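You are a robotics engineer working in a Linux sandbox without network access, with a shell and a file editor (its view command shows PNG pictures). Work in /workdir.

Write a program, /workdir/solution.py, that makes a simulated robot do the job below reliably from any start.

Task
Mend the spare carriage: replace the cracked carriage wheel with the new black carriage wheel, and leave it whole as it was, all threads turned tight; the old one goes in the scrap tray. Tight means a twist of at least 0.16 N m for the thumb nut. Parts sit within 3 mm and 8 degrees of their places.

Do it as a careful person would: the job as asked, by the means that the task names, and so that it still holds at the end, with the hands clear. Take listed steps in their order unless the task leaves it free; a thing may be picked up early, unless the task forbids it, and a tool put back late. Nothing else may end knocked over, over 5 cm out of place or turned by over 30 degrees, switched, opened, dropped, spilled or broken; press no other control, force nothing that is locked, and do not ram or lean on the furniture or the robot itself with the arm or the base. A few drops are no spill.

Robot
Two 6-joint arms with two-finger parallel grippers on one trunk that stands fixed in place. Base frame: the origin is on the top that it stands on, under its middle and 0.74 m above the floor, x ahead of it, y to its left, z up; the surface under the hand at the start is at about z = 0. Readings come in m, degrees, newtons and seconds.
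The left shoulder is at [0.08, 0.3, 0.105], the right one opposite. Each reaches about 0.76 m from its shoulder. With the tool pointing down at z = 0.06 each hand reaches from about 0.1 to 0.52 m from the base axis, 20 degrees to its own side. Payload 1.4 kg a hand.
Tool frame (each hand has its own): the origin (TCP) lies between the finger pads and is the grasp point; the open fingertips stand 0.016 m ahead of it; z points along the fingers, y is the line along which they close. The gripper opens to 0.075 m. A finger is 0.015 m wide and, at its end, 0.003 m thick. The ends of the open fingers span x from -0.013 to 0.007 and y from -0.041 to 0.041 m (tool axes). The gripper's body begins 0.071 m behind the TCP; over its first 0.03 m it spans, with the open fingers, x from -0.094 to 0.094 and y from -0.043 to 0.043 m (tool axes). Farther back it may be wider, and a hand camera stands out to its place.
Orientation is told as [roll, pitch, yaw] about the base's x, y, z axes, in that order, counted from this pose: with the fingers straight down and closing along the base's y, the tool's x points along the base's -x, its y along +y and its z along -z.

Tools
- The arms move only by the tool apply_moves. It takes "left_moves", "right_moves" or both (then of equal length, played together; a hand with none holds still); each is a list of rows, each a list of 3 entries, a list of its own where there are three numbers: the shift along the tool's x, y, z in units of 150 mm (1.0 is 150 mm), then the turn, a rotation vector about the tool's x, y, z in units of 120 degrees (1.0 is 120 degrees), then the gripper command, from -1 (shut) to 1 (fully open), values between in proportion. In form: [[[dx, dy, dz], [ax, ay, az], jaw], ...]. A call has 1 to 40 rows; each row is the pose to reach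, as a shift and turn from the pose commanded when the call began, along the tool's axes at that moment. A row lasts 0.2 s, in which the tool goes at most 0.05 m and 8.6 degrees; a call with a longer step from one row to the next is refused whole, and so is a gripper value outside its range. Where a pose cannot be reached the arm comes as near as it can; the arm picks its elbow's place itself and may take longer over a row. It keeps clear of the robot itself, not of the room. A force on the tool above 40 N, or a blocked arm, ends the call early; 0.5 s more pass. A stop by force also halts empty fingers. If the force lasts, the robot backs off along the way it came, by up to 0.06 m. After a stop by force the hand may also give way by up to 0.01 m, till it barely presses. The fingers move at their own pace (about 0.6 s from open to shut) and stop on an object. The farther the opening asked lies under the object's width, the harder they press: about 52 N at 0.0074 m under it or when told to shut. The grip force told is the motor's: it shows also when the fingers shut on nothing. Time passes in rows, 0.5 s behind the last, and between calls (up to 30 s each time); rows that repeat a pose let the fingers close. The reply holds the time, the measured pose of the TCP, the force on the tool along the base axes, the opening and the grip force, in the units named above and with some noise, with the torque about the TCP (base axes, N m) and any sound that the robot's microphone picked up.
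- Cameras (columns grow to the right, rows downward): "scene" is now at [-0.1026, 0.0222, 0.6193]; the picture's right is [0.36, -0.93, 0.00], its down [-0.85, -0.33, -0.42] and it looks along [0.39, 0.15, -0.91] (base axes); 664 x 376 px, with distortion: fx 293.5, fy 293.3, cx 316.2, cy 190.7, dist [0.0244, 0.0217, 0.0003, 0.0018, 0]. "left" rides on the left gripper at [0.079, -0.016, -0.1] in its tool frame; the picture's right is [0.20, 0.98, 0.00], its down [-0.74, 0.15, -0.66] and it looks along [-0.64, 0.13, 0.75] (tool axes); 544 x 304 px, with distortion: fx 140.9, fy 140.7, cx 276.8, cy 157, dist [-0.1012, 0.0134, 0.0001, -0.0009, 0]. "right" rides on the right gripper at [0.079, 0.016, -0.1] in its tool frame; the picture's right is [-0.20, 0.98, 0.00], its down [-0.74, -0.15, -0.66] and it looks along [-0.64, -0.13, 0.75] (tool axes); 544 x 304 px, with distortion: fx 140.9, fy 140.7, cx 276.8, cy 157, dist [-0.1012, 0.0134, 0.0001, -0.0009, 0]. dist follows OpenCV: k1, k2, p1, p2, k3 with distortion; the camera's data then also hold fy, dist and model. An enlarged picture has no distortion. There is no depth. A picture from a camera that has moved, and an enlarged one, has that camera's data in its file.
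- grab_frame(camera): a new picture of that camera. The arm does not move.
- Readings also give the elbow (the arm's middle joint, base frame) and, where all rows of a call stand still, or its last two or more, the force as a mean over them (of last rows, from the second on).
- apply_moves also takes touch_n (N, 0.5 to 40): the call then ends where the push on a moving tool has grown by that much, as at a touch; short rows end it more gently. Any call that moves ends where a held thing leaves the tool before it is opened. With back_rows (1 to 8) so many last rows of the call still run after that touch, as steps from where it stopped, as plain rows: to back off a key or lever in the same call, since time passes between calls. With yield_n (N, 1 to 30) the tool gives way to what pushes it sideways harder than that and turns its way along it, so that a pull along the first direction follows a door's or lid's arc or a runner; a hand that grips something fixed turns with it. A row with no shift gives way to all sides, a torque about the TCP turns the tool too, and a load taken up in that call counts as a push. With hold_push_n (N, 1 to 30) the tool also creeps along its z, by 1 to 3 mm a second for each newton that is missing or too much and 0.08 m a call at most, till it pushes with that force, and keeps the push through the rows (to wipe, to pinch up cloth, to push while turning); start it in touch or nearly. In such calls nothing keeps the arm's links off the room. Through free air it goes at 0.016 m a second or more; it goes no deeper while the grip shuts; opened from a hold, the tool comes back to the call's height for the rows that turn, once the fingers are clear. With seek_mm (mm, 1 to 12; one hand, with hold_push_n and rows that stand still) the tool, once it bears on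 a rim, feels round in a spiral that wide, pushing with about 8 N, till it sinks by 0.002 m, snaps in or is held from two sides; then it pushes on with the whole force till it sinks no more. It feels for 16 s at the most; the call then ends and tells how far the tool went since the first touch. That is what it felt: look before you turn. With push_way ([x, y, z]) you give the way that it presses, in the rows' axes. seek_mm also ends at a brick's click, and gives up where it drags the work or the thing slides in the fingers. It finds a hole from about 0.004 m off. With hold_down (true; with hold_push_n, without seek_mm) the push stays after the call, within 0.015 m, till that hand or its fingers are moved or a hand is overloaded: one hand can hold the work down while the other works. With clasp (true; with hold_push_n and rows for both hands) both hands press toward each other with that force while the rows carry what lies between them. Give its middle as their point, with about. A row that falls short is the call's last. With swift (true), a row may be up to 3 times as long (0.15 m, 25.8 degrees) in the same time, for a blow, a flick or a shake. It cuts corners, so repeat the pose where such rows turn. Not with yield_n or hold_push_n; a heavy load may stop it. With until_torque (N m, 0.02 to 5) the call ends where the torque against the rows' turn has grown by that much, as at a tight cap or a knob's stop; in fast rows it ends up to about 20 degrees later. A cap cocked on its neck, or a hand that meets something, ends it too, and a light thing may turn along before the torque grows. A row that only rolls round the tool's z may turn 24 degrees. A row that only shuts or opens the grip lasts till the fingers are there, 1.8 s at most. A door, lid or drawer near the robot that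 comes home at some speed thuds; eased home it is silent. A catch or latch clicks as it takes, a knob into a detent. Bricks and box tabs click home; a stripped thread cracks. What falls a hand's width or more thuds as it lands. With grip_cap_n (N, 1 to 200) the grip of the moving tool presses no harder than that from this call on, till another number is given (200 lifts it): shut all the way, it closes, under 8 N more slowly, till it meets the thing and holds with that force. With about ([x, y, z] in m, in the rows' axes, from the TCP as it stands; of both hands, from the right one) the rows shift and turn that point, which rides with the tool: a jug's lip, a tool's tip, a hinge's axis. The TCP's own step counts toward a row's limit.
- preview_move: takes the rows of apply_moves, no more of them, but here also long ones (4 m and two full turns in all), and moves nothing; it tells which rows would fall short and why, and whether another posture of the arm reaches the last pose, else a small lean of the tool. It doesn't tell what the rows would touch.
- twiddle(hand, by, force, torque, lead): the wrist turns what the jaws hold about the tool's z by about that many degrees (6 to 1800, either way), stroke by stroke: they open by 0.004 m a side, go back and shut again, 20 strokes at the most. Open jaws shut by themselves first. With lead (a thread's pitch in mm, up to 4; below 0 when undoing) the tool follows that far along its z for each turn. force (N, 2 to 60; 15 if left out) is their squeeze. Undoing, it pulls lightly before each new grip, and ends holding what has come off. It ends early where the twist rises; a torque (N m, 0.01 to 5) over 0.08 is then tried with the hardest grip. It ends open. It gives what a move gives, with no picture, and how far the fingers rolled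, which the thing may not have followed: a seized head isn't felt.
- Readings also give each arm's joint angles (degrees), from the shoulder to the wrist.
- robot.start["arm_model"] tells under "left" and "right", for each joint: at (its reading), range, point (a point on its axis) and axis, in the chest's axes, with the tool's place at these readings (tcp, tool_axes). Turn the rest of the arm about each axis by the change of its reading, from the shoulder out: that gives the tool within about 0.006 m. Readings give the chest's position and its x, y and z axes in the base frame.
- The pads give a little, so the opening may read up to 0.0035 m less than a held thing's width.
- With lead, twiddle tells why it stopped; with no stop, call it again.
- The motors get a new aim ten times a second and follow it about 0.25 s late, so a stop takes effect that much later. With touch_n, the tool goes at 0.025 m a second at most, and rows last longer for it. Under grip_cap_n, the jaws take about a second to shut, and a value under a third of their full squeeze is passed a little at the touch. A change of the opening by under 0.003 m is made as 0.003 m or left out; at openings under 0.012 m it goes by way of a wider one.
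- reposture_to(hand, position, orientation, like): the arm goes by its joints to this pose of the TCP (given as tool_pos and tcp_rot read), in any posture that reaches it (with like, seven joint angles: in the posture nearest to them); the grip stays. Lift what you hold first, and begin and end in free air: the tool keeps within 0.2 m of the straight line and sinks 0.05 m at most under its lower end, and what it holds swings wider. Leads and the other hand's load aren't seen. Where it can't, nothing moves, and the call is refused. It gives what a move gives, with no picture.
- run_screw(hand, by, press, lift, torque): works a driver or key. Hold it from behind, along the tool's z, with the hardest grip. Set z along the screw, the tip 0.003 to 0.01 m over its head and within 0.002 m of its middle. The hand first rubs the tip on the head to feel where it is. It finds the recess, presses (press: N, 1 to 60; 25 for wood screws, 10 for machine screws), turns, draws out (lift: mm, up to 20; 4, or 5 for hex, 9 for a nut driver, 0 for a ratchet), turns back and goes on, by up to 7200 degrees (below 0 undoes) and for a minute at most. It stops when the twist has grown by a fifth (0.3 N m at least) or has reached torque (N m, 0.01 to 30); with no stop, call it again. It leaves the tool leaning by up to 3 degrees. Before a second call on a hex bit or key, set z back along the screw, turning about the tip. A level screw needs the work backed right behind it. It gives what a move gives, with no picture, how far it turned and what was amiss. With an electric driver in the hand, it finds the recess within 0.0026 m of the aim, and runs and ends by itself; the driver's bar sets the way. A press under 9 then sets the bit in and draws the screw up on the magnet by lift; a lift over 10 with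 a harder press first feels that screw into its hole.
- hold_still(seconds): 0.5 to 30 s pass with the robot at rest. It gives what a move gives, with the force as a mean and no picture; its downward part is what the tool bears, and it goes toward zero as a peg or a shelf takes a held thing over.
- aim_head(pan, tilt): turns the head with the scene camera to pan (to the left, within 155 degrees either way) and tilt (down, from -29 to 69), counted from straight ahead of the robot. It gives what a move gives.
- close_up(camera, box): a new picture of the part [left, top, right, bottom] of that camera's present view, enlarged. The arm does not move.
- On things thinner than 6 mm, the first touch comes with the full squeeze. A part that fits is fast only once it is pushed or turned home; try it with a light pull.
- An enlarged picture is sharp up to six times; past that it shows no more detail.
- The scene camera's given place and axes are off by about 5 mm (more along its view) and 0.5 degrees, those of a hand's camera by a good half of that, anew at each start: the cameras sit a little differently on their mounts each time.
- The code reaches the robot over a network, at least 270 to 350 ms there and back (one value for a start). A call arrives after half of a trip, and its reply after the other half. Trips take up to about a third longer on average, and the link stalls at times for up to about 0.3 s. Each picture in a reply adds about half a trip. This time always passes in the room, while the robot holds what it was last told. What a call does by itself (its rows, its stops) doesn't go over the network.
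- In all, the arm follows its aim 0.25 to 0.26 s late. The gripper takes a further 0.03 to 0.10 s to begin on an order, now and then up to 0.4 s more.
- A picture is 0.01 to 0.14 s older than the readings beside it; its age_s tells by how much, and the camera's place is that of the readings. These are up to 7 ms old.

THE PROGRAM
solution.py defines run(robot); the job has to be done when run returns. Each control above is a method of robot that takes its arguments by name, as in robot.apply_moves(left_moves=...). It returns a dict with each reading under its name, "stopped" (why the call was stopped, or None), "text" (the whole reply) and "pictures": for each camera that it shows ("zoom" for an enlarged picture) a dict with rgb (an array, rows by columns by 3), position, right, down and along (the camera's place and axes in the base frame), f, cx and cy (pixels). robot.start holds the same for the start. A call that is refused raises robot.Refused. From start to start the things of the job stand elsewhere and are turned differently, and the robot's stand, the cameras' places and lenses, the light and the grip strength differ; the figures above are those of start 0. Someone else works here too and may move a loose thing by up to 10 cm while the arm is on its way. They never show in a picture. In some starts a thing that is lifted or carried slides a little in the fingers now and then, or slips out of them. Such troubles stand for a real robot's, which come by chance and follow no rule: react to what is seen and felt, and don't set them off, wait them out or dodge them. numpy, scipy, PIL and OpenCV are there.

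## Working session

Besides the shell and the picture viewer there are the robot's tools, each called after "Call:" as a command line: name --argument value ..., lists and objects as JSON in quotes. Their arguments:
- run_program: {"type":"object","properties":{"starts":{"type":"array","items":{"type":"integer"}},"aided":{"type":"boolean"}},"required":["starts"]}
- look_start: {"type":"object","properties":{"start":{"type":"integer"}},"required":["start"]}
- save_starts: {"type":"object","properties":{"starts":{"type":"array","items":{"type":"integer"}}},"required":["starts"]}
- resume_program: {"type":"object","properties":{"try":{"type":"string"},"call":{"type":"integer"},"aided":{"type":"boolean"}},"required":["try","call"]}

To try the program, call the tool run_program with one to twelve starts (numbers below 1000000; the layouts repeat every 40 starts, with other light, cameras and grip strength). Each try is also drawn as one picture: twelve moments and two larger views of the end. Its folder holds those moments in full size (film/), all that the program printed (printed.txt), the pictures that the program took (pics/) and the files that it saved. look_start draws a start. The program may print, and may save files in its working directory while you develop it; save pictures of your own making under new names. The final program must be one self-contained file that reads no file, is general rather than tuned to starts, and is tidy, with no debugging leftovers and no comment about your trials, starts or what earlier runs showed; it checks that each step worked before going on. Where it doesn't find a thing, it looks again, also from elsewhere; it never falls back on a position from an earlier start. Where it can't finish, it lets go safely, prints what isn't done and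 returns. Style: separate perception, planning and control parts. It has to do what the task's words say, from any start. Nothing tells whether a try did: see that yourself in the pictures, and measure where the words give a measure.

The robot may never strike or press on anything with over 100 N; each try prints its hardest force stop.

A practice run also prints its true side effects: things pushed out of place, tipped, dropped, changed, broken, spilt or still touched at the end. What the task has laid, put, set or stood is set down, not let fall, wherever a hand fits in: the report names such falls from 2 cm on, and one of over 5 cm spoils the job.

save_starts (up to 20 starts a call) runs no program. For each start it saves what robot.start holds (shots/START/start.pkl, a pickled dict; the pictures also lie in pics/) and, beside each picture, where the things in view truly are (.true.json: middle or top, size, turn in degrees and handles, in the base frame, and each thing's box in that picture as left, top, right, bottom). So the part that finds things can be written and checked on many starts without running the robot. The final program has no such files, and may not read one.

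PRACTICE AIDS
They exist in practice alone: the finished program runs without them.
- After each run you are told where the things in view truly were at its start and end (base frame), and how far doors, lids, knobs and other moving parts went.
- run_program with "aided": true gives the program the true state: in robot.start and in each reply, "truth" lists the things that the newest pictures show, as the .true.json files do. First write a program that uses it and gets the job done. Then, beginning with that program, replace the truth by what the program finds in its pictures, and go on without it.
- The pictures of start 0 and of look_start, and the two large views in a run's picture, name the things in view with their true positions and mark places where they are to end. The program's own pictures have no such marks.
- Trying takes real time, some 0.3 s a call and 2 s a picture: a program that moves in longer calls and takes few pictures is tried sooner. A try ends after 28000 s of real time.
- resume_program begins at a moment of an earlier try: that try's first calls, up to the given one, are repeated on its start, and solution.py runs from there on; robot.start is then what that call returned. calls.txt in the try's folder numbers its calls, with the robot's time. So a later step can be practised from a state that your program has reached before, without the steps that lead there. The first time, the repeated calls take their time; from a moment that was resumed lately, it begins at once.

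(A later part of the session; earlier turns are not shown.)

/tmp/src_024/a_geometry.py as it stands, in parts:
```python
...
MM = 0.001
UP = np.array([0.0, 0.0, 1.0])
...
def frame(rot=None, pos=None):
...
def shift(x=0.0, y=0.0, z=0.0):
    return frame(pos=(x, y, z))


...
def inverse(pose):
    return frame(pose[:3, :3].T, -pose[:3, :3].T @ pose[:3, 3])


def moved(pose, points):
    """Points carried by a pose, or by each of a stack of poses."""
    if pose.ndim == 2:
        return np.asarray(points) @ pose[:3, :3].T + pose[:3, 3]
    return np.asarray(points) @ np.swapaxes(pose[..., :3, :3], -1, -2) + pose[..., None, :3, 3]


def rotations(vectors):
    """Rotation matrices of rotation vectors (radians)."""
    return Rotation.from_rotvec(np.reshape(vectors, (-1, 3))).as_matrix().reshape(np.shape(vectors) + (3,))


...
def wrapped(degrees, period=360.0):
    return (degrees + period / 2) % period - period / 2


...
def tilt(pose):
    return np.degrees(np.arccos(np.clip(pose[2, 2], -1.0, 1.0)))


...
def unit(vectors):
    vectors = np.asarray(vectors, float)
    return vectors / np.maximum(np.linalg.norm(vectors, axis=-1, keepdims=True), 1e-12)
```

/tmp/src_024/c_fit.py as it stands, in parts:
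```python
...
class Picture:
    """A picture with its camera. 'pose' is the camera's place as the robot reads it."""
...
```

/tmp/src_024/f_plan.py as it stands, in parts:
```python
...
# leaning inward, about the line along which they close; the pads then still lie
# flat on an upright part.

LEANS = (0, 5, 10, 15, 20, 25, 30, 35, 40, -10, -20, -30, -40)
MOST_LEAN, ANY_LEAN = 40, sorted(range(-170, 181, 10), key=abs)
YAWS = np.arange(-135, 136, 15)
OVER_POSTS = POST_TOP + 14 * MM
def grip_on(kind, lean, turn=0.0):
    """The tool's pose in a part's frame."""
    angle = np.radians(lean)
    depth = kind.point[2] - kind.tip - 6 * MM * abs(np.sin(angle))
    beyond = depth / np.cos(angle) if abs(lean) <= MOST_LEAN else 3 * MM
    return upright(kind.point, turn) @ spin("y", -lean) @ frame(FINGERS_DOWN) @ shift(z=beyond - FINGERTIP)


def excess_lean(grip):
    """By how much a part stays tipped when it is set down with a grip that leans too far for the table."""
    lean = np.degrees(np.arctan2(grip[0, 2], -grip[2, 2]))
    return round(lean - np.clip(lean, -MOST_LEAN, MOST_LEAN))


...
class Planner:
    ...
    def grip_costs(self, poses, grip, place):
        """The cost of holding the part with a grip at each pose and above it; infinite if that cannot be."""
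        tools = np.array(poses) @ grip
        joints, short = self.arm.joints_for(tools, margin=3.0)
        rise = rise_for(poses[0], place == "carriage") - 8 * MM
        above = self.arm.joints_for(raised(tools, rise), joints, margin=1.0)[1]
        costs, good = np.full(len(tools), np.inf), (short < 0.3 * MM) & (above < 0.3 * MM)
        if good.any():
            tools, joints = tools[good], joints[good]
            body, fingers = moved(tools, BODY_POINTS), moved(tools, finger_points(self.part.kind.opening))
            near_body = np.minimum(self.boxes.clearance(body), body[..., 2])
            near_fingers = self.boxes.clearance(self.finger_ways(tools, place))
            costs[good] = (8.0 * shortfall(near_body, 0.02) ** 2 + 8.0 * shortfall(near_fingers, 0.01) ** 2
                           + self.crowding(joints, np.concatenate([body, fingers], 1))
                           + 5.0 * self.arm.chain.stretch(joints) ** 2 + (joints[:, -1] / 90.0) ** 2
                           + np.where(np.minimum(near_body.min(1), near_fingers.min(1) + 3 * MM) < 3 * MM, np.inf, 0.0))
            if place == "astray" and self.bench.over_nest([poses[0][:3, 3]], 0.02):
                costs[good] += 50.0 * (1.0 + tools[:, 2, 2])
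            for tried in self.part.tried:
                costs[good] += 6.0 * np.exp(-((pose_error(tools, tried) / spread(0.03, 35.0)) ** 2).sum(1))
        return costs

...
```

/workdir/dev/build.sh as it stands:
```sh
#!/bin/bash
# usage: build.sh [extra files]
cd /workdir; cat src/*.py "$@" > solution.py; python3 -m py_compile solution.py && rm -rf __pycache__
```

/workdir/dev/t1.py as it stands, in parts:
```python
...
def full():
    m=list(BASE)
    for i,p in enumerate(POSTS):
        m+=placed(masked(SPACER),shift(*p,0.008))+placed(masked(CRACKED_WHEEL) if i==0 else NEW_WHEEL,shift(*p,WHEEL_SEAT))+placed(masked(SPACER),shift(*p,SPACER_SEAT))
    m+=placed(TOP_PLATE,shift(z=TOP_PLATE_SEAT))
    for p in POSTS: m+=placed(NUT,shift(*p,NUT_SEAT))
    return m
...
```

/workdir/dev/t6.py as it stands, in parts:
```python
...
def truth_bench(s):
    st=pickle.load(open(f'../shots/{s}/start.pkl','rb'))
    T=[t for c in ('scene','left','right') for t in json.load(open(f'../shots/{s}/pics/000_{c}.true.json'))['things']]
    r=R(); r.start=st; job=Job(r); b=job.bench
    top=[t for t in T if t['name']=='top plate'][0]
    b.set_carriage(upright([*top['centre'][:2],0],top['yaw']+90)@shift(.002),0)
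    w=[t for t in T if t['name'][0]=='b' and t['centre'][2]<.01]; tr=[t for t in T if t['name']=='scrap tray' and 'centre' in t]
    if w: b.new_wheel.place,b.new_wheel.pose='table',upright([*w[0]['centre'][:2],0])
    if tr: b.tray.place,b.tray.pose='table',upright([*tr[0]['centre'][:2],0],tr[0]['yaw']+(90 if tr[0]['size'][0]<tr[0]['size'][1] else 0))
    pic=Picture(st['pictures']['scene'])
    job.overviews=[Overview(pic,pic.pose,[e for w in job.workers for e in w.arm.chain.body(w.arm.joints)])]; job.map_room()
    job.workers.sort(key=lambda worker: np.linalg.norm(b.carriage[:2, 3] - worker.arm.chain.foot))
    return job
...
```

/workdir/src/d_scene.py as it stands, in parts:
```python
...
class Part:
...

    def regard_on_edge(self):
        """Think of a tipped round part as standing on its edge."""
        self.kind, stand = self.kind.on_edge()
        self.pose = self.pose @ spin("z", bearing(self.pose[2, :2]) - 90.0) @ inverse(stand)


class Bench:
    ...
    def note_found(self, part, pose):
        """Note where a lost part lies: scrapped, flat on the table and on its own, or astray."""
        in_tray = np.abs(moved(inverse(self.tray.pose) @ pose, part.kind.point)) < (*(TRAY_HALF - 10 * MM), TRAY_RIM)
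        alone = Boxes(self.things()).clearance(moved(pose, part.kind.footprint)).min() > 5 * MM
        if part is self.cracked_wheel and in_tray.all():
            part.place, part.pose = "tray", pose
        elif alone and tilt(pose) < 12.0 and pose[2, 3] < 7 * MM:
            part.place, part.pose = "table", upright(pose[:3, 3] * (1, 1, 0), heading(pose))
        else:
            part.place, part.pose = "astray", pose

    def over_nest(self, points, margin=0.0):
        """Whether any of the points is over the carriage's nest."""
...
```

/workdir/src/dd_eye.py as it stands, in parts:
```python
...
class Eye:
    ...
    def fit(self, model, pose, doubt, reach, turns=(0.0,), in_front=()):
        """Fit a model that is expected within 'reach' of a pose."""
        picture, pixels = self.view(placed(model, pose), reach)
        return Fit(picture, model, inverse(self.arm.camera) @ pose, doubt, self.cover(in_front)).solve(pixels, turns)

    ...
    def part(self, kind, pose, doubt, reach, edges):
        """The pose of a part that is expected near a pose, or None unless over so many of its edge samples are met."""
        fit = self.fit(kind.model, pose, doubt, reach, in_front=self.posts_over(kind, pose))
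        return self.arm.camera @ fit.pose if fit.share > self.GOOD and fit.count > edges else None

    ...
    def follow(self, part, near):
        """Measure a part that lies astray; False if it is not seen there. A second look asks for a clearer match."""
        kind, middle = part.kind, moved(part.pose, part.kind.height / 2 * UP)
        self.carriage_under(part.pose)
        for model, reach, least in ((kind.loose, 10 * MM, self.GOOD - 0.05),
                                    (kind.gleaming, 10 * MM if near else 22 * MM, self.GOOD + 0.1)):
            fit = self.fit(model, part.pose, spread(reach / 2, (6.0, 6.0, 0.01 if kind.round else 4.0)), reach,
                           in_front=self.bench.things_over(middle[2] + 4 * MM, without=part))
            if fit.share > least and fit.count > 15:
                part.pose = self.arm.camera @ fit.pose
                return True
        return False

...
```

```bash
cd /workdir; cp -r src /tmp/src_025; python3 - <<'E'
import sys; sys.path.append('/workdir/dev'); from sub import sub
sub('src/f_plan.py','''# flat on an upright part.

LEANS = (0, 5, 10, 15, 20, 25, 30, 35, 40, -10, -20, -30, -40)
MOST_LEAN, ANY_LEAN = 40, sorted(range(-170, 181, 10), key=abs)
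''','''# flat on an upright part. Beyond the least and the most lean the hand's body meets
# the table.

LEANS = (0, 5, 10, 15, 20, 25, 30, 35, 40, -10, -20, -30, -35)
LEAST_LEAN, MOST_LEAN, ANY_LEAN = min(LEANS), max(LEANS), sorted(range(-170, 181, 10), key=abs)
''')
sub('src/f_plan.py','''    beyond = depth / np.cos(angle) if abs(lean) <= MOST_LEAN else 3 * MM
''','''    beyond = depth / np.cos(angle) if abs(lean) <= MOST_LEAN else 3 * MM if abs(lean) < 135 else 0.0
''')
sub('src/f_plan.py','''np.clip(lean, -MOST_LEAN, MOST_LEAN))''','''np.clip(lean, LEAST_LEAN, MOST_LEAN))''')
sub('src/f_plan.py','''        costs, good = np.full(len(tools), np.inf), (short < 0.3 * MM) & (above < 0.3 * MM)
''','''        costs, good = np.full(len(tools), np.inf), (short < 0.3 * MM) & (above < 0.3 * MM)
        good &= -tools[:, 2, 0] > np.sin(np.radians(LEAST_LEAN - 2.0))
''')
sub('src/d_scene.py','''    def regard_on_edge(self):''','''    def note_astray(self, pose):
        """A round part whose axis is nearly plumb or level is taken to lie just so."""
        excess, about = wrapped(tilt(pose), 90.0), frame(pos=moved(pose, self.kind.point))
        if self.kind.flat.round and abs(excess) < 12.0:
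            pose = about @ frame(rotations(np.radians(excess) * unit(np.cross(pose[:3, 2], UP)))) @ inverse(about) @ pose
        self.place, self.pose = "astray", pose

    def regard_on_edge(self):''')
sub('src/d_scene.py','''            part.place, part.pose = "astray", pose

    def over_nest''','''            part.note_astray(pose)

    def over_nest''')
sub('src/dd_eye.py','''                part.pose = self.arm.camera @ fit.pose
                return True''','''                part.note_astray(self.arm.camera @ fit.pose)
                return True''')
E
grep -n "MOST_LEAN\|LEAST_LEAN" src/*.py; dev/build.sh; cd dev; cat lib.py; (python3 t6.py $(seq 0 19) > /tmp/t6a.txt &  python3 t6.py $(seq 20 39) > /tmp/t6b.txt; wait); cat /tmp/t6a.txt /tmp/t6b.txt | cut -c1-250
```

```text
src/f_plan.py:12:LEAST_LEAN, MOST_LEAN, ANY_LEAN = min(LEANS), max(LEANS), sorted(range(-170, 181, 10), key=abs)
src/f_plan.py:21:    beyond = depth / np.cos(angle) if abs(lean) <= MOST_LEAN else 3 * MM if abs(lean) < 135 else 0.0
src/f_plan.py:28:    return round(lean - np.clip(lean, LEAST_LEAN, MOST_LEAN))
src/f_plan.py:131:        good &= -tools[:, 2, 0] > np.sin(np.radians(LEAST_LEAN - 2.0))
src/f_plan.py:162:            cost = 0.3 * (min(abs(lean), MOST_LEAN) / 10.0) ** 2 + abs(excess_lean(grip)) / 4.0
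import glob,pickle,json,sys,time
_src=''.join(open(f).read() for f in sorted(glob.glob('/workdir/src/*.py')))
exec(compile(_src,'all','exec'))
from mont import mont
np.set_printoptions(precision=2,suppress=True,linewidth=200)
def read_pose(r,side):
    return frame(Rotation.from_euler('xyz',r[side+'_tcp_rot'],degrees=True).as_matrix()@FINGERS_DOWN,r[side+'_tool_pos'])
def true_carriage(T):
    nuts=np.array([x['centre'] for x in T if x['name']=='thumb nut']); yaw=[x['yaw'] for x in T if x['name']=='top plate'][0]+90
    c=nuts.mean(0)[:2]-spin('z',yaw)[:2,:2]@POSTS.mean(0)
    return upright([*c,0],yaw)
def draw(fit,pose=None,scale=1,gain=1):
    pose=fit.pose if pose is None else pose
    im=np.clip(fit.picture.rgb[:,:,::-1]*gain,0,255).astype(np.uint8).copy()
    im=cv2.resize(im,None,fx=scale,fy=scale,interpolation=cv2.INTER_CUBIC)
    cs,_=cv2.findContours(cv2.resize(fit.covered,None,fx=scale,fy=scale),cv2.RETR_LIST,cv2.CHAIN_APPROX_SIMPLE); cv2.drawContours(im,cs,-1,(255,0,255),1)
    rows=fit.samples(pose)
    if len(rows):
        px,n=fit.in_picture(rows,pose); off,m=fit.nearest_edges(rows,px,n,2)
        for p,o,k in zip(px,off,m):
            q=((p+0.5)*scale-0.5)*16
            cv2.circle(im,(int(q[0]),int(q[1])),16,(0,255,0) if k>.3 and abs(o)<1.3 else (0,0,255),-1,cv2.LINE_AA,4)
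    cv2.putText(im,f'{fit.share:.2f} {fit.count}',(3,im.shape[0]-5),0,0.45,(0,255,255),1)
    return im
0 right 2s S0/180 0:0.5, S10/180 10:1.0, S10/180 0:1.2, 10:2.4, 0:0.7, 30:4.9|10:0.4, 0:0.0|25:1.9, 0:0.0, 10:1.2, 0:0.0, 10:0.4, 0:0.6
1 right 3s S0/180 0:0.5, S10/180 0:0.8, S10/180 0:1.8, 15:2.3, 0:0.9, 30:4.9|15:0.7, -10:1.0|--, 0:0.0, 15:0.8, 0:0.0, 0:0.2, 0:0.8
20 left 3s S0/180 0:0.5, S10/180 0:1.4, S10/180 0:1.5, 15:2.2, 0:1.1, 25:2.5|--, 20:1.8|--, 0:0.0, 15:1.2, 0:0.0, 0:0.6, 0:0.7
21 right 3s S0/180 0:0.5, S10/180 0:1.7, S10/180 0:1.2, 15:2.0, 0:0.7, 30:9.8|10:0.4, 0:0.0|--, 0:0.0, 15:0.8, 0:0.0, 0:1.1, 0:0.6
22 right 2s S0/180 0:0.6, S10/180 0:2.0, S5/180 -10:1.7, 15:2.8, 0:0.8, 30:3.7|10:0.4, 0:0.0|10:0.4, 0:0.0, 15:1.3, 0:0.0, 0:1.3, -10:0.9
23 left 3s S0/180 0:0.6, S10/180 -10:1.8, S10/180 20:2.0, 20:3.2, 0:1.3, 0:0.1|--, 0:0.1|25:2.5, 0:0.0, 20:1.2, 0:0.0, -10:1.0, 20:1.2
24 left 2s S0/180 0:0.5, S10/180 5:0.9, S5/180 10:1.1, 10:1.9, 0:0.9, 20:1.3|--, 0:0.6|--, 0:0.0, 10:0.4, 0:0.0, 5:0.2, 10:0.3
25 left 3s S0/180 0:0.5, S15/150 20:1.8, S10/180 20:1.8, 15:2.0, 0:0.6, 25:2.0|--, 20:2.3|30:3.3, 0:0.0, 15:1.1, 0:0.0, 20:1.3, 20:1.2
26 left 3s S0/180 0:0.7, S5/180 10:1.2, S10/180 0:1.4, 10:1.9, 0:1.0, 15:0.9|--, 0:0.0|--, 0:0.0, 10:0.4, 0:0.0, 10:0.3, 0:0.4Traceback (most recent call last):
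  File "/workdir/dev/t6.py", line 27, in <module>
    ts=[job.plan_transfer(part,place,w,job.workers[0]) for w in (job.workers if part.kind in (NEW_WHEEL_KIND,CRACKED_WHEEL_KIND) else job.workers[:1])]
        ~~~~~~~~~~~~~~~~~^^^^^^^^^^^^^^^^^^^^^^^^^^^^^
  File "all", line 2159, in plan_transfer
  File "all", line 884, in strays
  File "all", line 257, in placed
ValueError: matmul: Input operand 0 does not have enough dimensions (has 0, gufunc core with signature (n?,k),(k,m?)->(n?,m?) requires 1)
Traceback (most recent call last):
  File "/workdir/dev/t6.py", line 27, in <module>
    ts=[job.plan_transfer(part,place,w,job.workers[0]) for w in (job.workers if part.kind in (NEW_WHEEL_KIND,CRACKED_WHEEL_KIND) else job.workers[:1])]
        ~~~~~~~~~~~~~~~~~^^^^^^^^^^^^^^^^^^^^^^^^^^^^^
  File "all", line 2159, in plan_transfer
  File "all", line 884, in strays
  File "all", line 257, in placed
ValueError: matmul: Input operand 0 does not have enough dimensions (has 0, gufunc core with signature (n?,k),(k,m?)->(n?,m?) requires 1)
```

```bash
cd /workdir/dev; python3 - <<'E'
s=open('t6.py').read()
s=s.replace("    pic=Picture(st['pictures']['scene'])","    for p in b.parts:\n        if p.pose is None: p.pose=shift(2.0)\n    pic=Picture(st['pictures']['scene'])")
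open('t6.py','w').write(s)
E
(python3 t6.py $(seq 0 19) > /tmp/t6a.txt &  python3 t6.py $(seq 20 39) > /tmp/t6b.txt; wait); cat /tmp/t6a.txt /tmp/t6b.txt | cut -c1-250; cat t33.py
```

```text
0 right 2s S0/180 0:0.5, S10/180 10:1.0, S10/180 0:1.2, 10:2.4, 0:0.7, 30:4.9|10:0.4, 0:0.0|25:1.9, 0:0.0, 10:1.2, 0:0.0, 10:0.4, 0:0.6
1 right 3s S0/180 0:0.5, S10/180 0:0.8, S10/180 0:1.8, 15:2.3, 0:0.9, 30:4.9|15:0.7, -10:1.0|--, 0:0.0, 15:0.8, 0:0.0, 0:0.2, 0:0.8
2 right 1s S0/180 0:0.5, S5/180 5:0.8, S5/180 10:0.9, 5:2.1, 0:0.8, ??, 0:0.0|40:7.6, 0:0.0, 5:0.2, 0:0.0, 5:0.2, 10:0.3
3 right 3s S0/180 0:0.5, S10/180 15:1.4, S10/180 0:1.2, 15:2.0, 0:0.7, 30:4.0|15:0.9, 0:0.0|--, 0:0.0, 15:0.8, 0:0.0, 15:0.9, 0:0.6
4 left 2s S0/180 5:0.6, S5/180 0:0.8, S10/180 0:1.3, 10:2.3, 0:0.7, 20:1.9|--, 0:0.0|--, 0:0.0, 10:0.4, 5:0.1, 0:0.0, 0:0.4
5 left 2s S0/180 0:0.5, S10/180 15:1.2, S5/180 10:0.9, 10:1.1, 0:0.7, 15:1.1|--, 0:0.0|30:3.1, 0:0.0, 10:0.3, 0:0.0, 15:0.7, 10:0.3
6 right 2s S0/180 0:0.5, S5/180 5:0.7, S5/180 10:0.9, 5:1.4, 0:0.8, ??, -10:2.3|20:1.3, 0:0.0, 5:0.2, 0:0.0, 5:0.2, 10:0.3
7 left 2s S0/180 5:0.6, S25/120 25:2.5, S15/180 15:1.4, 15:2.2, 5:1.0, 30:4.3|--, 0:0.0|--, 5:0.1, 15:1.2, 5:0.1, 25:1.9, 15:0.7
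8 left 2s S0/180 0:0.5, S15/150 15:1.2, S10/180 15:1.2, 15:1.8, 0:0.6, 10:0.5|--, 25:3.5|30:4.8, 0:0.0, 15:0.7, 0:0.0, 15:0.7, 15:0.7
9 left 2s S0/180 0:0.5, S10/180 10:1.0, S10/180 0:1.3, 10:1.8, 0:0.8, 15:1.0|--, 0:0.0|40:7.2, 0:0.0, 10:0.7, 0:0.0, 10:0.4, 0:0.6
10 right 3s S0/180 0:0.5, S10/180 20:1.8, S10/180 -10:1.6, 15:1.9, 0:0.8, 40:6.9|10:0.4, 0:0.0|10:0.4, 0:0.0, 15:0.9, 0:0.0, 20:1.3, -10:0.9
11 left 2s S0/180 0:0.5, S10/180 15:1.2, S5/180 10:0.8, 10:1.8, 0:0.7, 30:3.7|--, 0:0.0|30:3.1, 0:0.0, 10:0.3, 0:0.0, 15:0.7, 10:0.3
12 left 3s S0/180 5:0.6, S10/180 0:1.2, S10/180 -10:1.9, 20:2.2, 0:1.0, 25:2.1|--, 0:0.0|--, 0:0.0, 20:1.3, 5:0.1, 0:0.4, -10:1.1
13 left 2s S5/180 0:0.5, S5/180 10:1.0, S5/180 5:0.9, 5:1.6, 0:0.8, 25:2.8|--, 0:0.0|--, 0:0.0, 5:0.3, 0:0.0, 10:0.3, 5:0.1
14 left 2s S5/180 0:0.6, S10/180 15:2.0, S10/180 -10:1.9, 20:2.8, 0:0.7, ??, 0:0.0|--, 0:0.0, 20:1.3, 0:0.0, 15:1.3, -10:1.1
15 right 2s S0/180 0:0.5, S5/180 0:0.6, S10/180 0:1.1, 10:2.2, 0:1.2, 30:3.3|15:0.7, 0:0.0|--, 0:0.0, 10:0.4, 0:0.0, 0:0.0, 0:0.4
16 left 2s S0/180 0:0.5, S10/180 15:1.2, S10/180 0:1.5, 15:2.9, 0:0.9, 0:0.1|--, 0:0.1|10:0.5, 0:0.0, 15:0.7, 0:0.0, 15:0.7, 0:0.6
17 left 2s S0/180 0:0.5, S10/180 5:1.3, S10/180 -10:2.2, 15:4.6, 0:1.0, 30:2.7|--, 0:0.0|--, 0:0.0, 15:1.8, 0:0.0, 5:0.6, -10:1.0
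18 right 2s S0/180 0:0.5, S10/180 15:1.3, S10/180 15:1.5, 15:2.2, 0:0.7, 15:1.1|20:1.4, 0:0.0|40:12.8, 0:0.0, 15:0.7, 0:0.0, 15:0.7, 15:0.8
19 left 3s S0/180 5:0.6, S25/120 25:2.5, S10/180 15:1.3, 15:2.2, 5:0.8, 25:8.1|--, 0:0.0|--, 5:0.1, 15:1.2, 5:0.1, 25:1.9, 15:0.7
20 left 3s S0/180 0:0.5, S10/180 0:1.4, S10/180 0:1.5, 15:2.2, 0:1.1, 25:2.5|--, 20:1.8|--, 0:0.0, 15:1.2, 0:0.0, 0:0.6, 0:0.7
21 right 3s S0/180 0:0.5, S10/180 0:1.7, S10/180 0:1.2, 15:2.0, 0:0.7, 30:9.8|10:0.4, 0:0.0|--, 0:0.0, 15:0.8, 0:0.0, 0:1.1, 0:0.6
22 right 3s S0/180 0:0.6, S10/180 0:2.0, S5/180 -10:1.7, 15:2.8, 0:0.8, 30:3.7|10:0.4, 0:0.0|10:0.4, 0:0.0, 15:1.3, 0:0.0, 0:1.3, -10:0.9
23 left 3s S0/180 0:0.6, S10/180 -10:1.8, S10/180 20:2.0, 20:3.2, 0:1.3, 0:0.1|--, 0:0.1|25:2.5, 0:0.0, 20:1.2, 0:0.0, -10:1.0, 20:1.2
24 left 2s S0/180 0:0.5, S10/180 5:0.9, S5/180 10:1.1, 10:1.9, 0:0.9, 20:1.3|--, 0:0.6|--, 0:0.0, 10:0.4, 0:0.0, 5:0.2, 10:0.3
25 left 3s S0/180 0:0.5, S15/150 20:1.8, S10/180 20:1.8, 15:2.0, 0:0.6, 25:2.0|--, 20:2.3|30:3.3, 0:0.0, 15:1.1, 0:0.0, 20:1.3, 20:1.2
26 left 2s S0/180 0:0.7, S5/180 10:1.2, S10/180 0:1.4, 10:1.9, 0:1.0, 15:0.9|--, 0:0.0|--, 0:0.0, 10:0.4, 0:0.0, 10:0.3, 0:0.4
27 left 2s S5/180 0:0.5, S5/180 10:1.1, S5/180 0:1.3, --, 0:1.0, 20:1.5|--, 10:1.3|--, 0:0.0, ??, 0:0.0, 0:0.1, 0:0.1
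28 left 2s S0/180 0:0.5, S10/180 0:1.4, S10/180 15:1.6, 15:2.5, 0:0.7, 20:1.3|--, -35:4.7|--, 0:0.0, 15:1.2, 0:0.0, 0:0.6, 15:0.8
29 left 2s S0/180 5:0.7, S25/120 25:2.6, S15/150 20:2.4, 20:2.2, 5:0.7, 25:3.4|--, 0:0.1|--, 5:0.1, 20:1.3, 5:0.1, 25:1.9, 20:1.7
30 left 2s S0/180 0:0.5, S5/180 10:0.9, S5/180 5:0.9, 5:1.2, 0:0.8, 25:10.1|--, 0:0.0|40:7.5, 0:0.0, 5:0.3, 0:0.0, 10:0.3, 5:0.2
31 left 2s S0/180 0:0.5, S5/180 10:0.8, S5/180 0:0.7, 5:1.0, 0:1.0, 40:11.0|--, 20:2.0|--, 0:0.0, 5:0.1, 0:0.0, 10:0.3, 0:0.1
32 left 3s S0/180 0:0.5, S10/180 0:1.1, S10/180 0:1.6, 15:2.2, 0:0.7, 20:1.2|--, -10:0.5|--, 0:0.0, 15:1.0, 0:0.0, 0:0.4, 0:0.8
33 right 3s S0/180 0:0.5, S10/180 0:0.8, S10/180 15:1.6, 20:2.8, 5:0.8, 30:3.2|15:0.7, 0:0.4|15:0.9, 0:0.0, 20:1.3, 0:0.0, 0:0.2, 15:1.0
34 left 2s S0/180 0:0.5, S10/180 10:0.9, S5/180 10:0.9, 10:1.7, 0:0.6, 25:1.9|--, 20:1.2|20:1.5, 0:0.0, 10:0.3, 0:0.0, 10:0.4, 10:0.3
35 right 2s S0/180 0:0.5, S10/180 10:1.0, S5/180 5:0.7, 10:1.4, 0:0.7, 35:6.8|10:0.4, 0:0.0|15:0.7, 0:0.0, 10:0.4, 0:0.0, 10:0.4, 5:0.1
36 left 3s S0/180 0:0.5, S20/120 20:2.4, S10/180 0:2.4, 20:2.5, 0:0.7, 20:2.5|--, 0:0.0|40:6.7, 0:0.0, 20:1.6, 0:0.0, 20:1.9, 0:1.8
37 left 2s S0/180 0:0.6, S5/180 5:0.7, S10/180 0:1.5, 10:1.5, 10:0.9, ??, 25:3.2|35:5.5, 10:0.3, 10:0.6, 0:0.0, 5:0.1, 0:0.8
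38 left 2s S0/180 0:0.5, S15/150 15:1.5, S10/180 -10:1.6, 15:1.8, 0:0.7, 25:2.3|--, 10:0.3|--, 0:0.0, 15:1.0, 0:0.0, 15:0.9, -10:0.8
39 left 2s S0/180 0:0.5, S5/180 5:0.8, S10/180 0:1.3, 10:1.8, 0:0.8, 10:0.4|--, 0:0.0|35:4.0, 0:0.0, 10:0.4, 0:0.0, 5:0.1, 0:0.4
"""offline Monte Carlo: parts shifted by the other person just before they are fetched"""
from t6 import *
rng=np.random.default_rng(2)
N=int(sys.argv[1])
for s in map(int,sys.argv[2:]):
    job=truth_bench(s); b=job.bench
    if b.new_wheel.place=='lost' or b.tray.place=='lost':
        print(s,'not all shown'); 
        if b.new_wheel.place=='lost': continue
        b.tray.place,b.tray.pose='table',upright((.6,.45*np.sign(b.carriage[1,3]),0))
    t=job.plan_transfer(b.top_plate,'table',job.workers[0],job.workers[0]); job.reserved=placed(TOP_PLATE,t.end)
    out=[]
    for step,part in job.steps():
        if step==job.remove:
            w,t,pl=job.next_move(part,'table'); part.place,part.pose='table',t.end
        elif step==job.scrap: part.place,part.pose='tray',b.tray.pose
        else:
            home=part.pose; bad=[]; n=0; hard=0
            while n<(3*N if part is b.new_wheel else N):
                a=rng.uniform(0,7); pose=shift(*(rng.uniform(.04,.1)*np.array([np.cos(a),np.sin(a)])))@home
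                part.place='lost'
                pts=moved(pose,part.kind.hull)
                if Boxes(b.things()+[TRUNK[0],TRUNK[2],TRUNK[4]]).clearance(pts).min()<.003 or b.room.clearance(pts+.02*UP).min()<-.01: n+=.1; continue
                n+=1; b.note_found(part,pose)
                try: w,t,pl=job.next_move(part,'carriage'); hard+=t.cost>12
                except Trouble: bad.append((pose[:2,3]*1e3).round().astype(int).tolist())
            out.append(f'{part.kind.name.split()[-1]} h{hard} {bad or ""}'); part.place='carriage'
    print(s,' | '.join(out),flush=True)
```

```bash
cd /workdir; grep -h "> take .* new wheel" runs/0{18,19,22,23,24}_*/log.txt | grep "lean -" | cut -c1-200; echo; grep -A28 "> take .* new wheel" runs/024_start308/log.txt | cut -c1-200; grep -l "lean -40" runs/0{18,19,22,23,24}_*/log.txt
```

```text
 256  593.6    > take left new wheel(table 0.0) T(cost 1.4 lean -10 end [343.7 247.7 20.0 h-10 t0.0])
 277  585.5    > take right new wheel(table 0.0) T(cost 2.2 lean -10 end [341.3 -98.4 20.0 h36 t0.0])
 260  561.1    > take left new wheel(table 0.0) T(cost 5.7 lean -30 end [358.7 255.9 20.0 h52 t0.0])
 255  564.2    > take left new wheel(table 0.0) T(cost 0.5 lean -10 end [348.7 247.2 20.0 h-10 t0.0])
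 262  585.5    > take left new wheel(table 0.0) T(cost 4.2 lean -30 end [353.0 245.2 20.0 h49 t0.0])
 263  574.3    > take left new wheel(table 0.0) T(cost 6.2 lean -30 end [353.4 249.0 20.0 h50 t0.0])
 260  574.4    > take left new wheel(table 0.0) T(cost 3.2 lean -10 end [387.7 156.8 20.0 h-39 t0.0])
 276  583.3    > take right new wheel(table 0.0) T(cost 2.4 lean -10 end [342.1 -110.4 20.0 h34 t0.0])
 276  625.0    > take left new wheel(table 0.0) T(cost 3.8 lean -30 end [356.9 253.5 20.0 h51 t0.0])

 276  625.0    > take left new wheel(table 0.0) T(cost 3.8 lean -30 end [356.9 253.5 20.0 h51 t0.0])
 276  625.0      > close_in left new wheel(table 0.0) [7.1 0.0 18.4 h180 t30.0] [180.9 289.0 0.0 h70 t0.0]
 276  625.0        > travel left [183.4 295.7 58.4 h-110 t30.0] 0.054
 276  625.0          > rise left 0.01575 0.005
 279  635.4        fit newwheel 0.95 87 d [-4.   0.5  0.5] [0.1 0.3 0. ] sd [0.2 0.2 0.6] [1. 1. 0.]
 281  637.8        fit newwheel 0.95 87 d [0.5 0.6 0.4] [-0.2  0.2  0. ] sd [0.1 0.1 0.3] [0.7 0.8 0. ]
 282  642.7        settled [1.7 1.  0.3] [ 0.1 -0.3 -0.1] sag [-0.  -0.2 -0.  -0.2  0.1 -0. ]
 283  642.7        fit newwheel 0.93 86 d [ 0.  -0.3 -0.3] [-0.   0.3  0. ] sd [0.1 0.1 0.3] [0.7 0.7 0. ]
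 284  647.1        settled [0.7 0.3 0.3] [ 0.1 -0.2  0.1] sag [-0.  -0.1  0.  -0.2  0.1 -0.1]
 286  648.9      fit newwheel 0.94 74 d [-0.3 -0.  -0.2] [-0.   0.3 -0. ] sd [0.1 0.1 0.3] [0.6 0.7 0. ]
 287  652.2    > fit_on left [356.9 253.5 20.0 h51 t0.0]
 287  652.2      > travel left [361.7 259.4 97.9 h-129 t29.5]
 289  655.7      fit carriage 0.93 170 d [ 0.4 -1.1 -0.8] [-0.1 -0.6 -0.1] sd [0.1 0.1 0.4] [0.5 0.4 0.1]
 290  655.7      fit newwheel 0.97 77 d [-0.   0.   0.1] [0.1 0.1 0. ] sd [0.1 0.1 0.3] [0.6 0.7 0. ]
 290  655.7      hold [7.5 -0.0 18.8 h180 t29.4] part [-40.2 2.9 78.5 h96 t0.7] o 35.6 F [-6.2, 0.9, -1.5]
 291  660.8      settled [ 0.8  1.7 -1.4] [ 0.5 -0.2 -0.2] sag [ 0.  -0.1  0.1 -0.1 -0.1 -0. ]
 292  660.8      fit carriage 0.92 166 d [-0.3  0.2  0.2] [-0.3 -0.4  0. ] sd [0.1 0.1 0.3] [0.4 0.4 0.1]
 293  660.8      fit newwheel 1.00 79 d [-0.  0.  0.] [0.1 0.1 0. ] sd [0.1 0.1 0.3] [0.6 0.7 0. ]
 293  660.8      hold [7.5 -0.0 18.8 h180 t29.3] part [-40.1 1.5 69.5 h96 t0.5] o 35.6 F [-0.6, 1.0, -0.6]
 294  667.2      pressed None tool [359.3 258.9 83.6 h-129 t29.9] F [0.9, -0.2, 2.1] T 0.0 o 35.6
 295  667.2      fit carriage 0.92 159 d [ 0.   0.3 -0.4] [-0.2 -0.4  0.1] sd [0.1 0.1 0.3] [0.4 0.4 0.1]
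 296  667.2      fit newwheel 1.00 79 d [ 0.   0.  -0.1] [ 0.1 -0.1 -0. ] sd [0.1 0.1 0.3] [0.6 0.7 0. ]
 296  667.2      hold [7.5 -0.0 18.8 h180 t29.4] part [-40.4 -2.9 65.1 h96 t0.5] o 35.6 F [0.9, -0.2, 2.1]
 297  673.4      pressed None tool [362.6 260.8 79.6 h-129 t29.1] F [0.1, 0.5, 1.4] T 0.0 o 35.6
 298  673.4      fit carriage 0.93 164 d [0.1 0.  0.2] [-0.3 -0.4 -0. ] sd [0.1 0.1 0.3] [0.4 0.4 0.1]
 299  673.4      fit newwheel 1.00 79 d [-0.  0.  0.] [0.1 0.  0. ] sd [0.1 0.1 0.3] [0.6 0.7 0. ]
 299  673.4      hold [7.5 -0.0 18.8 h180 t29.3] part [-39.2 1.0 60.7 h96 t0.5] o 35.6 F [0.1, 0.5, 1.4]
 300  679.7      pressed None tool [361.9 261.3 74.7 h-129 t29.1] F [-0.9, 0.5, 0.3] T 0.01 o 35.6
 301  679.7      fit carriage 0.95 168 d [-0.1 -0.1 -0.1] [-0.1 -0.2  0. ] sd [0.1 0.1 0.3] [0.4 0.3 0.1]
```

```bash
cd /workdir; dev/build.sh dev/trace.py dev/drops2.py
```

```text
(no output)
```

Call:
run_program --starts '[302,28,5,36]' --aided true

```text
start 302: the program ran to its end; ended at 1301 s after 655 calls; force stops 0; side effects: none; picture: runs/026_start302/film.png
truly, at the start (base frame, m): wheel spacer middle [0.32, -0.07, 0.014], turned -90.0 degrees; wheel spacer middle [0.32, -0.07, 0.038], turned -90.0 degrees; black carriage wheel middle [0.235, -0.066, 0.006], turned 179.0 degrees; wheel spacer middle [0.396, -0.018, 0.014], turned -90.0 degrees; wheel spacer middle [0.396, -0.018, 0.038], turned -90.0 degrees; black carriage wheel middle [0.396, -0.018, 0.026], turned -90.0 degrees; black carriage wheel middle [0.396, -0.122, 0.026], turned -90.0 degrees; top plate middle [0.358, -0.07, 0.058], turned -90.0 degrees; thumb nut middle [0.32, -0.07, 0.06], turned -90.0 degrees; thumb nut middle [0.396, -0.018, 0.06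], turned -90.0 degrees; thumb nut middle [0.396, -0.122, 0.06], turned -90.0 degrees; cracked carriage wheel middle [0.32, -0.07, 0.026], turned -90.0 degrees; scrap tray top [0.335, 0.198, 0.004], turned -70.0 degrees; scrap tray middle [0.335, 0.198, 0.015], turned -70.0 degrees; leaflet middle [0.569, -0.165, 0.133], turned -93.0 degrees; carriage plate middle [0.36, -0.07, 0.032], turned -90.0 degrees
truly, at the end (base frame, m): black carriage wheel middle [0.188, 0.007, 0.006], turned -177.0 degrees; wheel spacer middle [0.395, -0.018, 0.014], turned -89.0 degrees; wheel spacer middle [0.395, -0.018, 0.038], turned -89.0 degrees; black carriage wheel middle [0.395, -0.018, 0.026], turned -89.0 degrees; black carriage wheel middle [0.397, -0.122, 0.026], turned -89.0 degrees; top plate middle [0.358, -0.071, 0.058], turned -89.0 degrees; thumb nut middle [0.155, -0.107, 0.007], turned 177.0 degrees; thumb nut middle [0.395, -0.018, 0.06], turned -89.0 degrees; thumb nut middle [0.397, -0.122, 0.06], turned -89.0 degrees; scrap tray top [0.335, 0.198, 0.004], turned -70.0 degrees; carriage plate middle [0.36, -0.07, 0.032], turned -89.0 degrees; scrap tray middle [0.335, 0.198, 0.015], turned -70.0 degrees; leaflet middle [0.569, -0.165, 0.133], turned -93.0 degrees
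Trouble: the thumb nut is not where it was
Trouble: stopped in row 8 (right hand): the held thing left the tool; the commanded pose is now the measured one
Not done: b nut:1(132s); b nut:1(164s); b nut:1(129s); b nut:1(159s); b nut:1(150s); b nut:1(130s); b nut:1(187s); wheel:1(34s); wheel:1(47s)

start 28: the program ran to its end; ended at 850 s after 478 calls; force stops 0; side effects: none; picture: runs/026_start28/film.png
truly, at the start (base frame, m): black carriage wheel middle [0.174, 0.288, 0.006], turned -167.0 degrees; wheel spacer middle [0.444, 0.238, 0.014], turned -135.0 degrees; wheel spacer middle [0.444, 0.238, 0.038], turned -135.0 degrees; black carriage wheel middle [0.444, 0.238, 0.026], turned -135.0 degrees; wheel spacer middle [0.371, 0.164, 0.014], turned -135.0 degrees; black carriage wheel middle [0.371, 0.164, 0.026], turned -135.0 degrees; top plate middle [0.38, 0.228, 0.058], turned -135.0 degrees; thumb nut middle [0.354, 0.255, 0.06], turned -135.0 degrees; thumb nut middle [0.444, 0.238, 0.06], turned -135.0 degrees; thumb nut middle [0.371, 0.164, 0.06], turned -135.0 degrees; cracked carriage wheel middle [0.354, 0.255, 0.026], turned -135.0 degrees; scrap tray top [0.563, 0.335, 0.004], turned -134.0 degrees; carriage plate middle [0.382, 0.226, 0.032], turned -135.0 degrees; scrap tray middle [0.563, 0.335, 0.015], turned -134.0 degrees; duct tape middle [0.233, -0.361, 0.024], turned -115.0 degrees; leaflet middle [0.532, 0.041, 0.133], turned -130.0 degrees
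truly, at the end (base frame, m): black carriage wheel middle [0.277, 0.356, 0.006], turned -145.0 degrees; black carriage wheel middle [0.443, 0.239, 0.026], turned -135.0 degrees; black carriage wheel middle [0.37, 0.164, 0.026], turned -135.0 degrees; top plate middle [0.38, 0.228, 0.058], turned -135.0 degrees; thumb nut middle [0.257, 0.122, 0.007], turned -141.0 degrees; thumb nut middle [0.443, 0.238, 0.06], turned -135.0 degrees; thumb nut middle [0.37, 0.164, 0.06], turned -135.0 degrees; cracked carriage wheel middle [0.353, 0.255, 0.026], turned -135.0 degrees; scrap tray top [0.563, 0.335, 0.004], turned -134.0 degrees; carriage plate middle [0.381, 0.227, 0.032], turned -135.0 degrees; scrap tray middle [0.563, 0.335, 0.015], turned -134.0 degrees; duct tape middle [0.233, -0.361, 0.024], turned -115.0 degrees; leaflet middle [0.532, 0.041, 0.133], turned -130.0 degrees
Trouble: the thumb nut is not where it was
Not done: b nut:1(25s); b nut:1(74s); b nut:1(167s); b nut:1(32s); b nut:1(116s); b nut:1(134s); b nut:1(32s); wheel:1(52s); wheel:1(30s)

start 5: the program ran to its end; ended at 954 s after 544 calls; force stops 0; side effects: none; picture: runs/026_start5/film.png
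truly, at the start (base frame, m): wheel spacer middle [0.389, 0.148, 0.014], turned -135.0 degrees; wheel spacer middle [0.389, 0.148, 0.038], turned -135.0 degrees; black carriage wheel middle [0.272, -0.039, 0.006], turned -33.0 degrees; wheel spacer middle [0.479, 0.132, 0.014], turned -135.0 degrees; black carriage wheel middle [0.479, 0.132, 0.026], turned -135.0 degrees; wheel spacer middle [0.406, 0.058, 0.014], turned -135.0 degrees; wheel spacer middle [0.406, 0.058, 0.038], turned -135.0 degrees; black carriage wheel middle [0.406, 0.058, 0.026], turned -135.0 degrees; top plate middle [0.416, 0.122, 0.058], turned -135.0 degrees; thumb nut middle [0.389, 0.148, 0.06], turned -135.0 degrees; thumb nut middle [0.479, 0.132, 0.06], turned -135.0 degrees; thumb nut middle [0.406, 0.058, 0.06], turned -135.0 degrees; cracked carriage wheel middle [0.389, 0.148, 0.026], turned -135.0 degrees; scrap tray top [0.559, 0.273, 0.004], turned -108.0 degrees; scrap tray middle [0.559, 0.273, 0.015], turned -108.0 degrees; duct tape middle [0.269, -0.467, 0.024], turned -115.0 degrees
truly, at the end (base frame, m): black carriage wheel middle [0.269, 0.199, 0.006], turned -4.0 degrees; black carriage wheel middle [0.48, 0.132, 0.026], turned -135.0 degrees; wheel spacer middle [0.407, 0.058, 0.014], turned -135.0 degrees; wheel spacer middle [0.407, 0.058, 0.038], turned -134.0 degrees; black carriage wheel middle [0.407, 0.058, 0.026], turned -135.0 degrees; top plate middle [0.416, 0.121, 0.058], turned -134.0 degrees; thumb nut middle [0.194, 0.135, 0.007], turned 61.0 degrees; thumb nut middle [0.48, 0.132, 0.06], turned -134.0 degrees; thumb nut middle [0.407, 0.058, 0.06], turned -134.0 degrees; cracked carriage wheel middle [0.389, 0.148, 0.026], turned -135.0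 degrees; scrap tray top [0.559, 0.273, 0.004], turned -108.0 degrees; carriage plate middle [0.417, 0.12, 0.032], turned -134.0 degrees; scrap tray middle [0.559, 0.273, 0.015], turned -108.0 degrees; duct tape middle [0.269, -0.467, 0.024], turned -115.0 degrees; leaflet middle [0.585, -0.115, 0.133], turned -131.0 degrees
Not done: b nut:1(121s); b nut:1(132s); b nut:1(111s); b nut:1(112s); b nut:1(124s); b nut:1(34s); b nut:1(82s); wheel:1(29s); wheel:1(29s)

start 36: the program ran to its end; ended at 1197 s after 631 calls; force stops 0; side effects: none; picture: runs/026_start36/film.png
truly, at the start (base frame, m): wheel spacer middle [0.424, 0.184, 0.014], turned -135.0 degrees; black carriage wheel middle [0.269, 0.168, 0.006], turned -68.0 degrees; wheel spacer middle [0.515, 0.167, 0.014], turned -135.0 degrees; black carriage wheel middle [0.515, 0.167, 0.026], turned -135.0 degrees; wheel spacer middle [0.441, 0.093, 0.014], turned -135.0 degrees; wheel spacer middle [0.441, 0.093, 0.038], turned -135.0 degrees; black carriage wheel middle [0.441, 0.093, 0.026], turned -135.0 degrees; top plate middle [0.451, 0.157, 0.058], turned -135.0 degrees; thumb nut middle [0.424, 0.184, 0.06], turned -135.0 degrees; thumb nut middle [0.515, 0.167, 0.06], turned -135.0 degrees; thumb nut middle [0.441, 0.093, 0.06], turned -135.0 degrees; cracked carriage wheel middle [0.424, 0.184, 0.026], turned -135.0 degrees; scrap tray top [0.601, 0.342, 0.004], turned -160.0 degrees; carriage plate middle [0.453, 0.156, 0.032], turned -135.0 degrees; duct tape middle [0.304, -0.431, 0.024], turned -115.0 degrees; scrap tray middle [0.601, 0.342, 0.015], turned -160.0 degrees
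truly, at the end (base frame, m): black carriage wheel middle [0.3, 0.058, 0.006], turned -72.0 degrees; black carriage wheel middle [0.515, 0.168, 0.026], turned -135.0 degrees; wheel spacer middle [0.441, 0.095, 0.038], turned -135.0 degrees; black carriage wheel middle [0.441, 0.095, 0.026], turned -135.0 degrees; top plate middle [0.451, 0.157, 0.058], turned -135.0 degrees; thumb nut middle [0.2, 0.039, 0.007], turned 172.0 degrees; thumb nut middle [0.515, 0.168, 0.06], turned -135.0 degrees; thumb nut middle [0.441, 0.095, 0.06], turned -135.0 degrees; cracked carriage wheel middle [0.424, 0.185, 0.026], turned -135.0 degrees; scrap tray top [0.601, 0.342, 0.004], turned -160.0 degrees; carriage plate middle [0.453, 0.157, 0.032], turned -135.0 degrees; leaflet middle [0.598, -0.005, 0.133], turned -136.0 degrees; duct tape middle [0.304, -0.431, 0.024], turned -115.0 degrees; scrap tray middle [0.601, 0.342, 0.015], turned -160.0 degrees
Trouble: the thumb nut is not where it was
Trouble: the thumb nut is not where it was
Not done: b nut:1(146s); b nut:1(185s); b nut:1(127s); b nut:1(91s); b nut:1(122s); b nut:1(136s); b nut:1(141s); wheel:1(39s); wheel:1(28s)
```

```bash
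cd /workdir; for s in 302 28 36; do echo "== $s"; grep -B9 -A6 "TROUBLE" runs/026_start$s/log.txt | cut -c1-210; done
```

```text
== 302
 170  332.9    looked thumb nut(astray 7.5) [208.9 63.3 14.4 h176 t0.0]
 170  332.9    > rest left
 170  332.9      > travel left [319.9 295.6 350.0 h179 t50.0] 0.075
 171  345.5    > take right thumb nut(astray 7.5) T(cost 33.2 lean 150 end [187.5 3.9 18.6 h-113 t70.0])
 171  345.5      > close_in right thumb nut(astray 7.5) [-8.0 0.0 -4.9 h0 t30.0] [208.9 63.3 14.4 h175 t0.0]
 171  345.5        > travel right [216.8 62.5 59.2 h175 t30.0] 0.047
 173  351.9        fit thumbnutX 0.00 0 q0.00 d [0. 0. 0.] [0. 0. 0.] sd [5. 5. 5.] [6. 6. 0.]
 174  351.9        fit thumbnutX 0.00 0 q0.00 d [0. 0. 0.] [0. 0. 0.] sd [11. 11. 11.] [6. 6. 0.]
 174  351.9        follow False [208.9  63.3   7.4] [-0.0, 0.0, -1.0]
 174  351.9  !! TROUBLE the thumb nut is not where it was
 174  351.9  > recover right
 174  351.9  > recover left
 174  351.9  > remove  thumb nut(lost 7.5)
 174  351.9    > rest right
 174  351.9      > travel right [320.8 -299.4 349.1 h-177 t49.3] 0.075
 175  359.9    > look_for left thumb nut(lost 7.5) 0.06 [219.5 46.3 110.0 h122 t0.0]
--
 547 1087.8        fit thumbnutX 0.96 48 q0.96 d [ 10.9 -12.1  -0.3] [-0.6 -0.1 -0. ] sd [0.1 0.1 0.8] [1.7 1.7 0. ]
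 547 1087.8        follow True [143.3  20.3   8.6] [0.0, 0.0, -1.0]
 549 1090.6        fit thumbnutX 0.51 44 q0.51 d [ 1.  -1.7 -5.3] [-0.8 -1.7 -0. ] sd [0.1 0.1 1.3] [1.5 2.1 0. ]
 550 1090.6        fit thumbnutX 0.93 80 q0.93 d [ 0.8 -1.3 -1.7] [-0.8 -0.9 -0. ] sd [0.1 0.1 0.5] [0.7 0.9 0. ]
 550 1090.6        follow True [142.6  19.   10.3] [0.0, 0.0, -1.0]
 551 1093.8        !! TEXT right hand out of reach, approached as far as the arm can: row 6 (row 6: the arm would meet the robot's body; short by 0.012 m and 2.0 degrees)
 551 1093.8        settled [ 0.4 -0.7  0.4] [ 0.   0.  -0.1] sag [ 0.  -0.  -0.2 -0.   0.  -0.1]
 553 1095.0      fit thumbnut 0.68 50 d [ 2.8  0.3 -1.3] [-0.3 -1.2 -0. ] sd [0.1 0.1 0.9] [0.8 1.5 0. ]
 555 1099.1      !! STOP apply_moves stopped in row 8 (right hand): the held thing left the tool; the commanded pose is now the measured one
 555 1099.1  !! TROUBLE stopped in row 8 (right hand): the held thing left the tool; the commanded pose is now the measured one
 555 1099.1  > recover right
 557 1101.4  > recover left
 557 1101.4  > remove  thumb nut(lost 7.5)
 557 1101.4    > rest right
 557 1101.4      > travel right [320.9 -298.9 348.9 h-177 t49.1] 0.075
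 560 1110.2    > look_for left thumb nut(lost 7.5) 0.06 [143.0 18.3 112.0 h151 t10.0]
== 28
 181  330.9      seek thumb nut [197.  156.8   0. ] 0.03 -> (array([201.7, 156.8,   8.9]), [0.02, 0.01, -1.0]) TRUTH [('thumb nut', array([206., 151.,   7.]), 180), ('thumb nut', array([443., 238.,  60.]), 0), 
 181  330.9    looked thumb nut(astray 7.5) [201.8 156.8 15.9 h172 t0.0]
 181  330.9    > rest right
 181  330.9    > take left thumb nut(astray 7.5) T(cost 32.9 lean 150 end [265.1 114.4 18.6 h138 t70.0])
 181  330.9      > close_in left thumb nut(astray 7.5) [-8.0 0.0 -4.9 h0 t30.0] [201.8 156.8 15.9 h101 t0.0]
 181  330.9        > travel left [203.2 148.9 60.7 h101 t30.0] 0.047
 183  342.6        fit thumbnutX 0.00 0 q0.00 d [0. 0. 0.] [0. 0. 0.] sd [5. 5. 5.] [6. 6. 0.]
 184  342.6        fit thumbnutX 0.00 0 q0.00 d [0. 0. 0.] [0. 0. 0.] sd [11. 11. 11.] [6. 6. 0.]
 184  342.6        follow False [201.8 156.8   8.9] [-0.0, -0.0, -1.0]
 184  342.6  !! TROUBLE the thumb nut is not where it was
 184  342.6  > recover left
 184  342.6  > recover right
 184  342.6  > remove  thumb nut(lost 7.5)
 184  342.6    > rest right
 184  342.6    > look_for left thumb nut(lost 7.5) 0.06 [201.7 154.4 112.0 h90 t10.0]
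 184  342.6      > travel left [201.7 154.4 112.0 h90 t10.0] 0.075
== 36
 169  322.7      fit thumbnutX 0.44 41 q0.44 d [0.3 0.9 1.7] [-0.3  0.2  1.4] sd [0.5 2.1 2.5] [ 0.8  1.7 11.5]
 169  322.7      seek thumb nut [187.4  51.3   0. ] 0.06 -> (array([201.5,  33.2,   7.8]), [0.01, 0.02, 1.0]) TRUTH [('thumb nut', array([198.,  39.,   7.]), 0), ('thumb nut', array([515., 168.,  60.]), 0), ('t
 169  322.7    looked thumb nut(table 7.5) [201.4 33.1 0.0 h-0 t0.0]
 169  322.7  !! RESULT b nut:1(146s)
 169  322.7  > rest right
 169  322.7  > take left thumb nut(table 7.5) T(cost 0.6 lean 0 end [290.0 70.0 0.0 h-45 t0.0])
 169  322.7    > close_in left thumb nut(table 7.5) [0.0 0.0 20.0 h180 t0.0] [201.4 33.1 0.0 h-62 t0.0]
 169  322.7      > travel left [201.4 33.1 60.0 h118 t0.0] 0.047
 171  331.5      fit thumbnut 0.00 0 d [0. 0. 0.] [0. 0. 0.] sd [15. 15.  4.] [1.5 1.5 0. ]
 171  331.5  !! TROUBLE the thumb nut is not where it was
 171  331.5  > recover left
 171  331.5  > recover right
 171  331.5  > rest right
 171  331.5  > look_for left thumb nut(lost 7.5) 0.06 [210.8 15.4 110.0 h118 t0.0]
 171  331.5    > travel left [210.8 15.4 110.0 h118 t0.0] 0.075
 174  334.3    fit thumbnutX 0.00 0 q0.00 d [0. 0. 0.] [0. 0. 0.] sd [10. 10.  4.] [10. 10. 20.]
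--
 239  436.6    looked thumb nut(astray 7.5) [281.4 75.9 10.8 h52 t90.0]
 239  436.6    > rest left
 239  436.6      > travel left [321.3 290.5 350.8 h176 t51.9] 0.075
 240  447.1    > take right thumb nut(astray 7.5) T(cost 12.7 lean -50 end [191.5 49.0 1.9 h-33 t15.0])
 240  447.1      > close_in right thumb nut(astray 7.5) [10.0 0.0 17.4 h180 t50.0] [281.4 75.9 10.8 h119 t90.0]
 240  447.1        > travel right [295.1 65.2 60.8 h-38 t40.0] 0.047
 242  454.9        fit thumbnutX 0.13 8 q0.00 d [-8.1  2.2 -3.6] [-2.1 -1.3  0. ] sd [0.8 0.7 1.9] [3.7 4.1 0. ]
 243  454.9        fit thumbnutX 0.50 31 q0.50 d [-10.3   4.8 -11.1] [-0.1  0.6  0. ] sd [0.6 0.3 1.7] [2.3 3.  0. ]
 243  454.9        follow False [286.9  71.6  10.8] [0.79, -0.62, -0.0]
 243  454.9  !! TROUBLE the thumb nut is not where it was
 243  454.9  > recover left
 243  454.9  > recover right
 243  454.9  > remove  thumb nut(lost 7.5)
 243  454.9    > rest right
 243  454.9      > travel right [319.9 -295.8 350.0 h-179 t50.0] 0.075
 244  463.7    > look_for left thumb nut(lost 7.5) 0.06 [283.1 74.2 112.0 h135 t10.0]
```

```bash
cd /workdir; cp -r src /tmp/src_026; dev/build.sh dev/trace.py
```

```text
(no output)
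```

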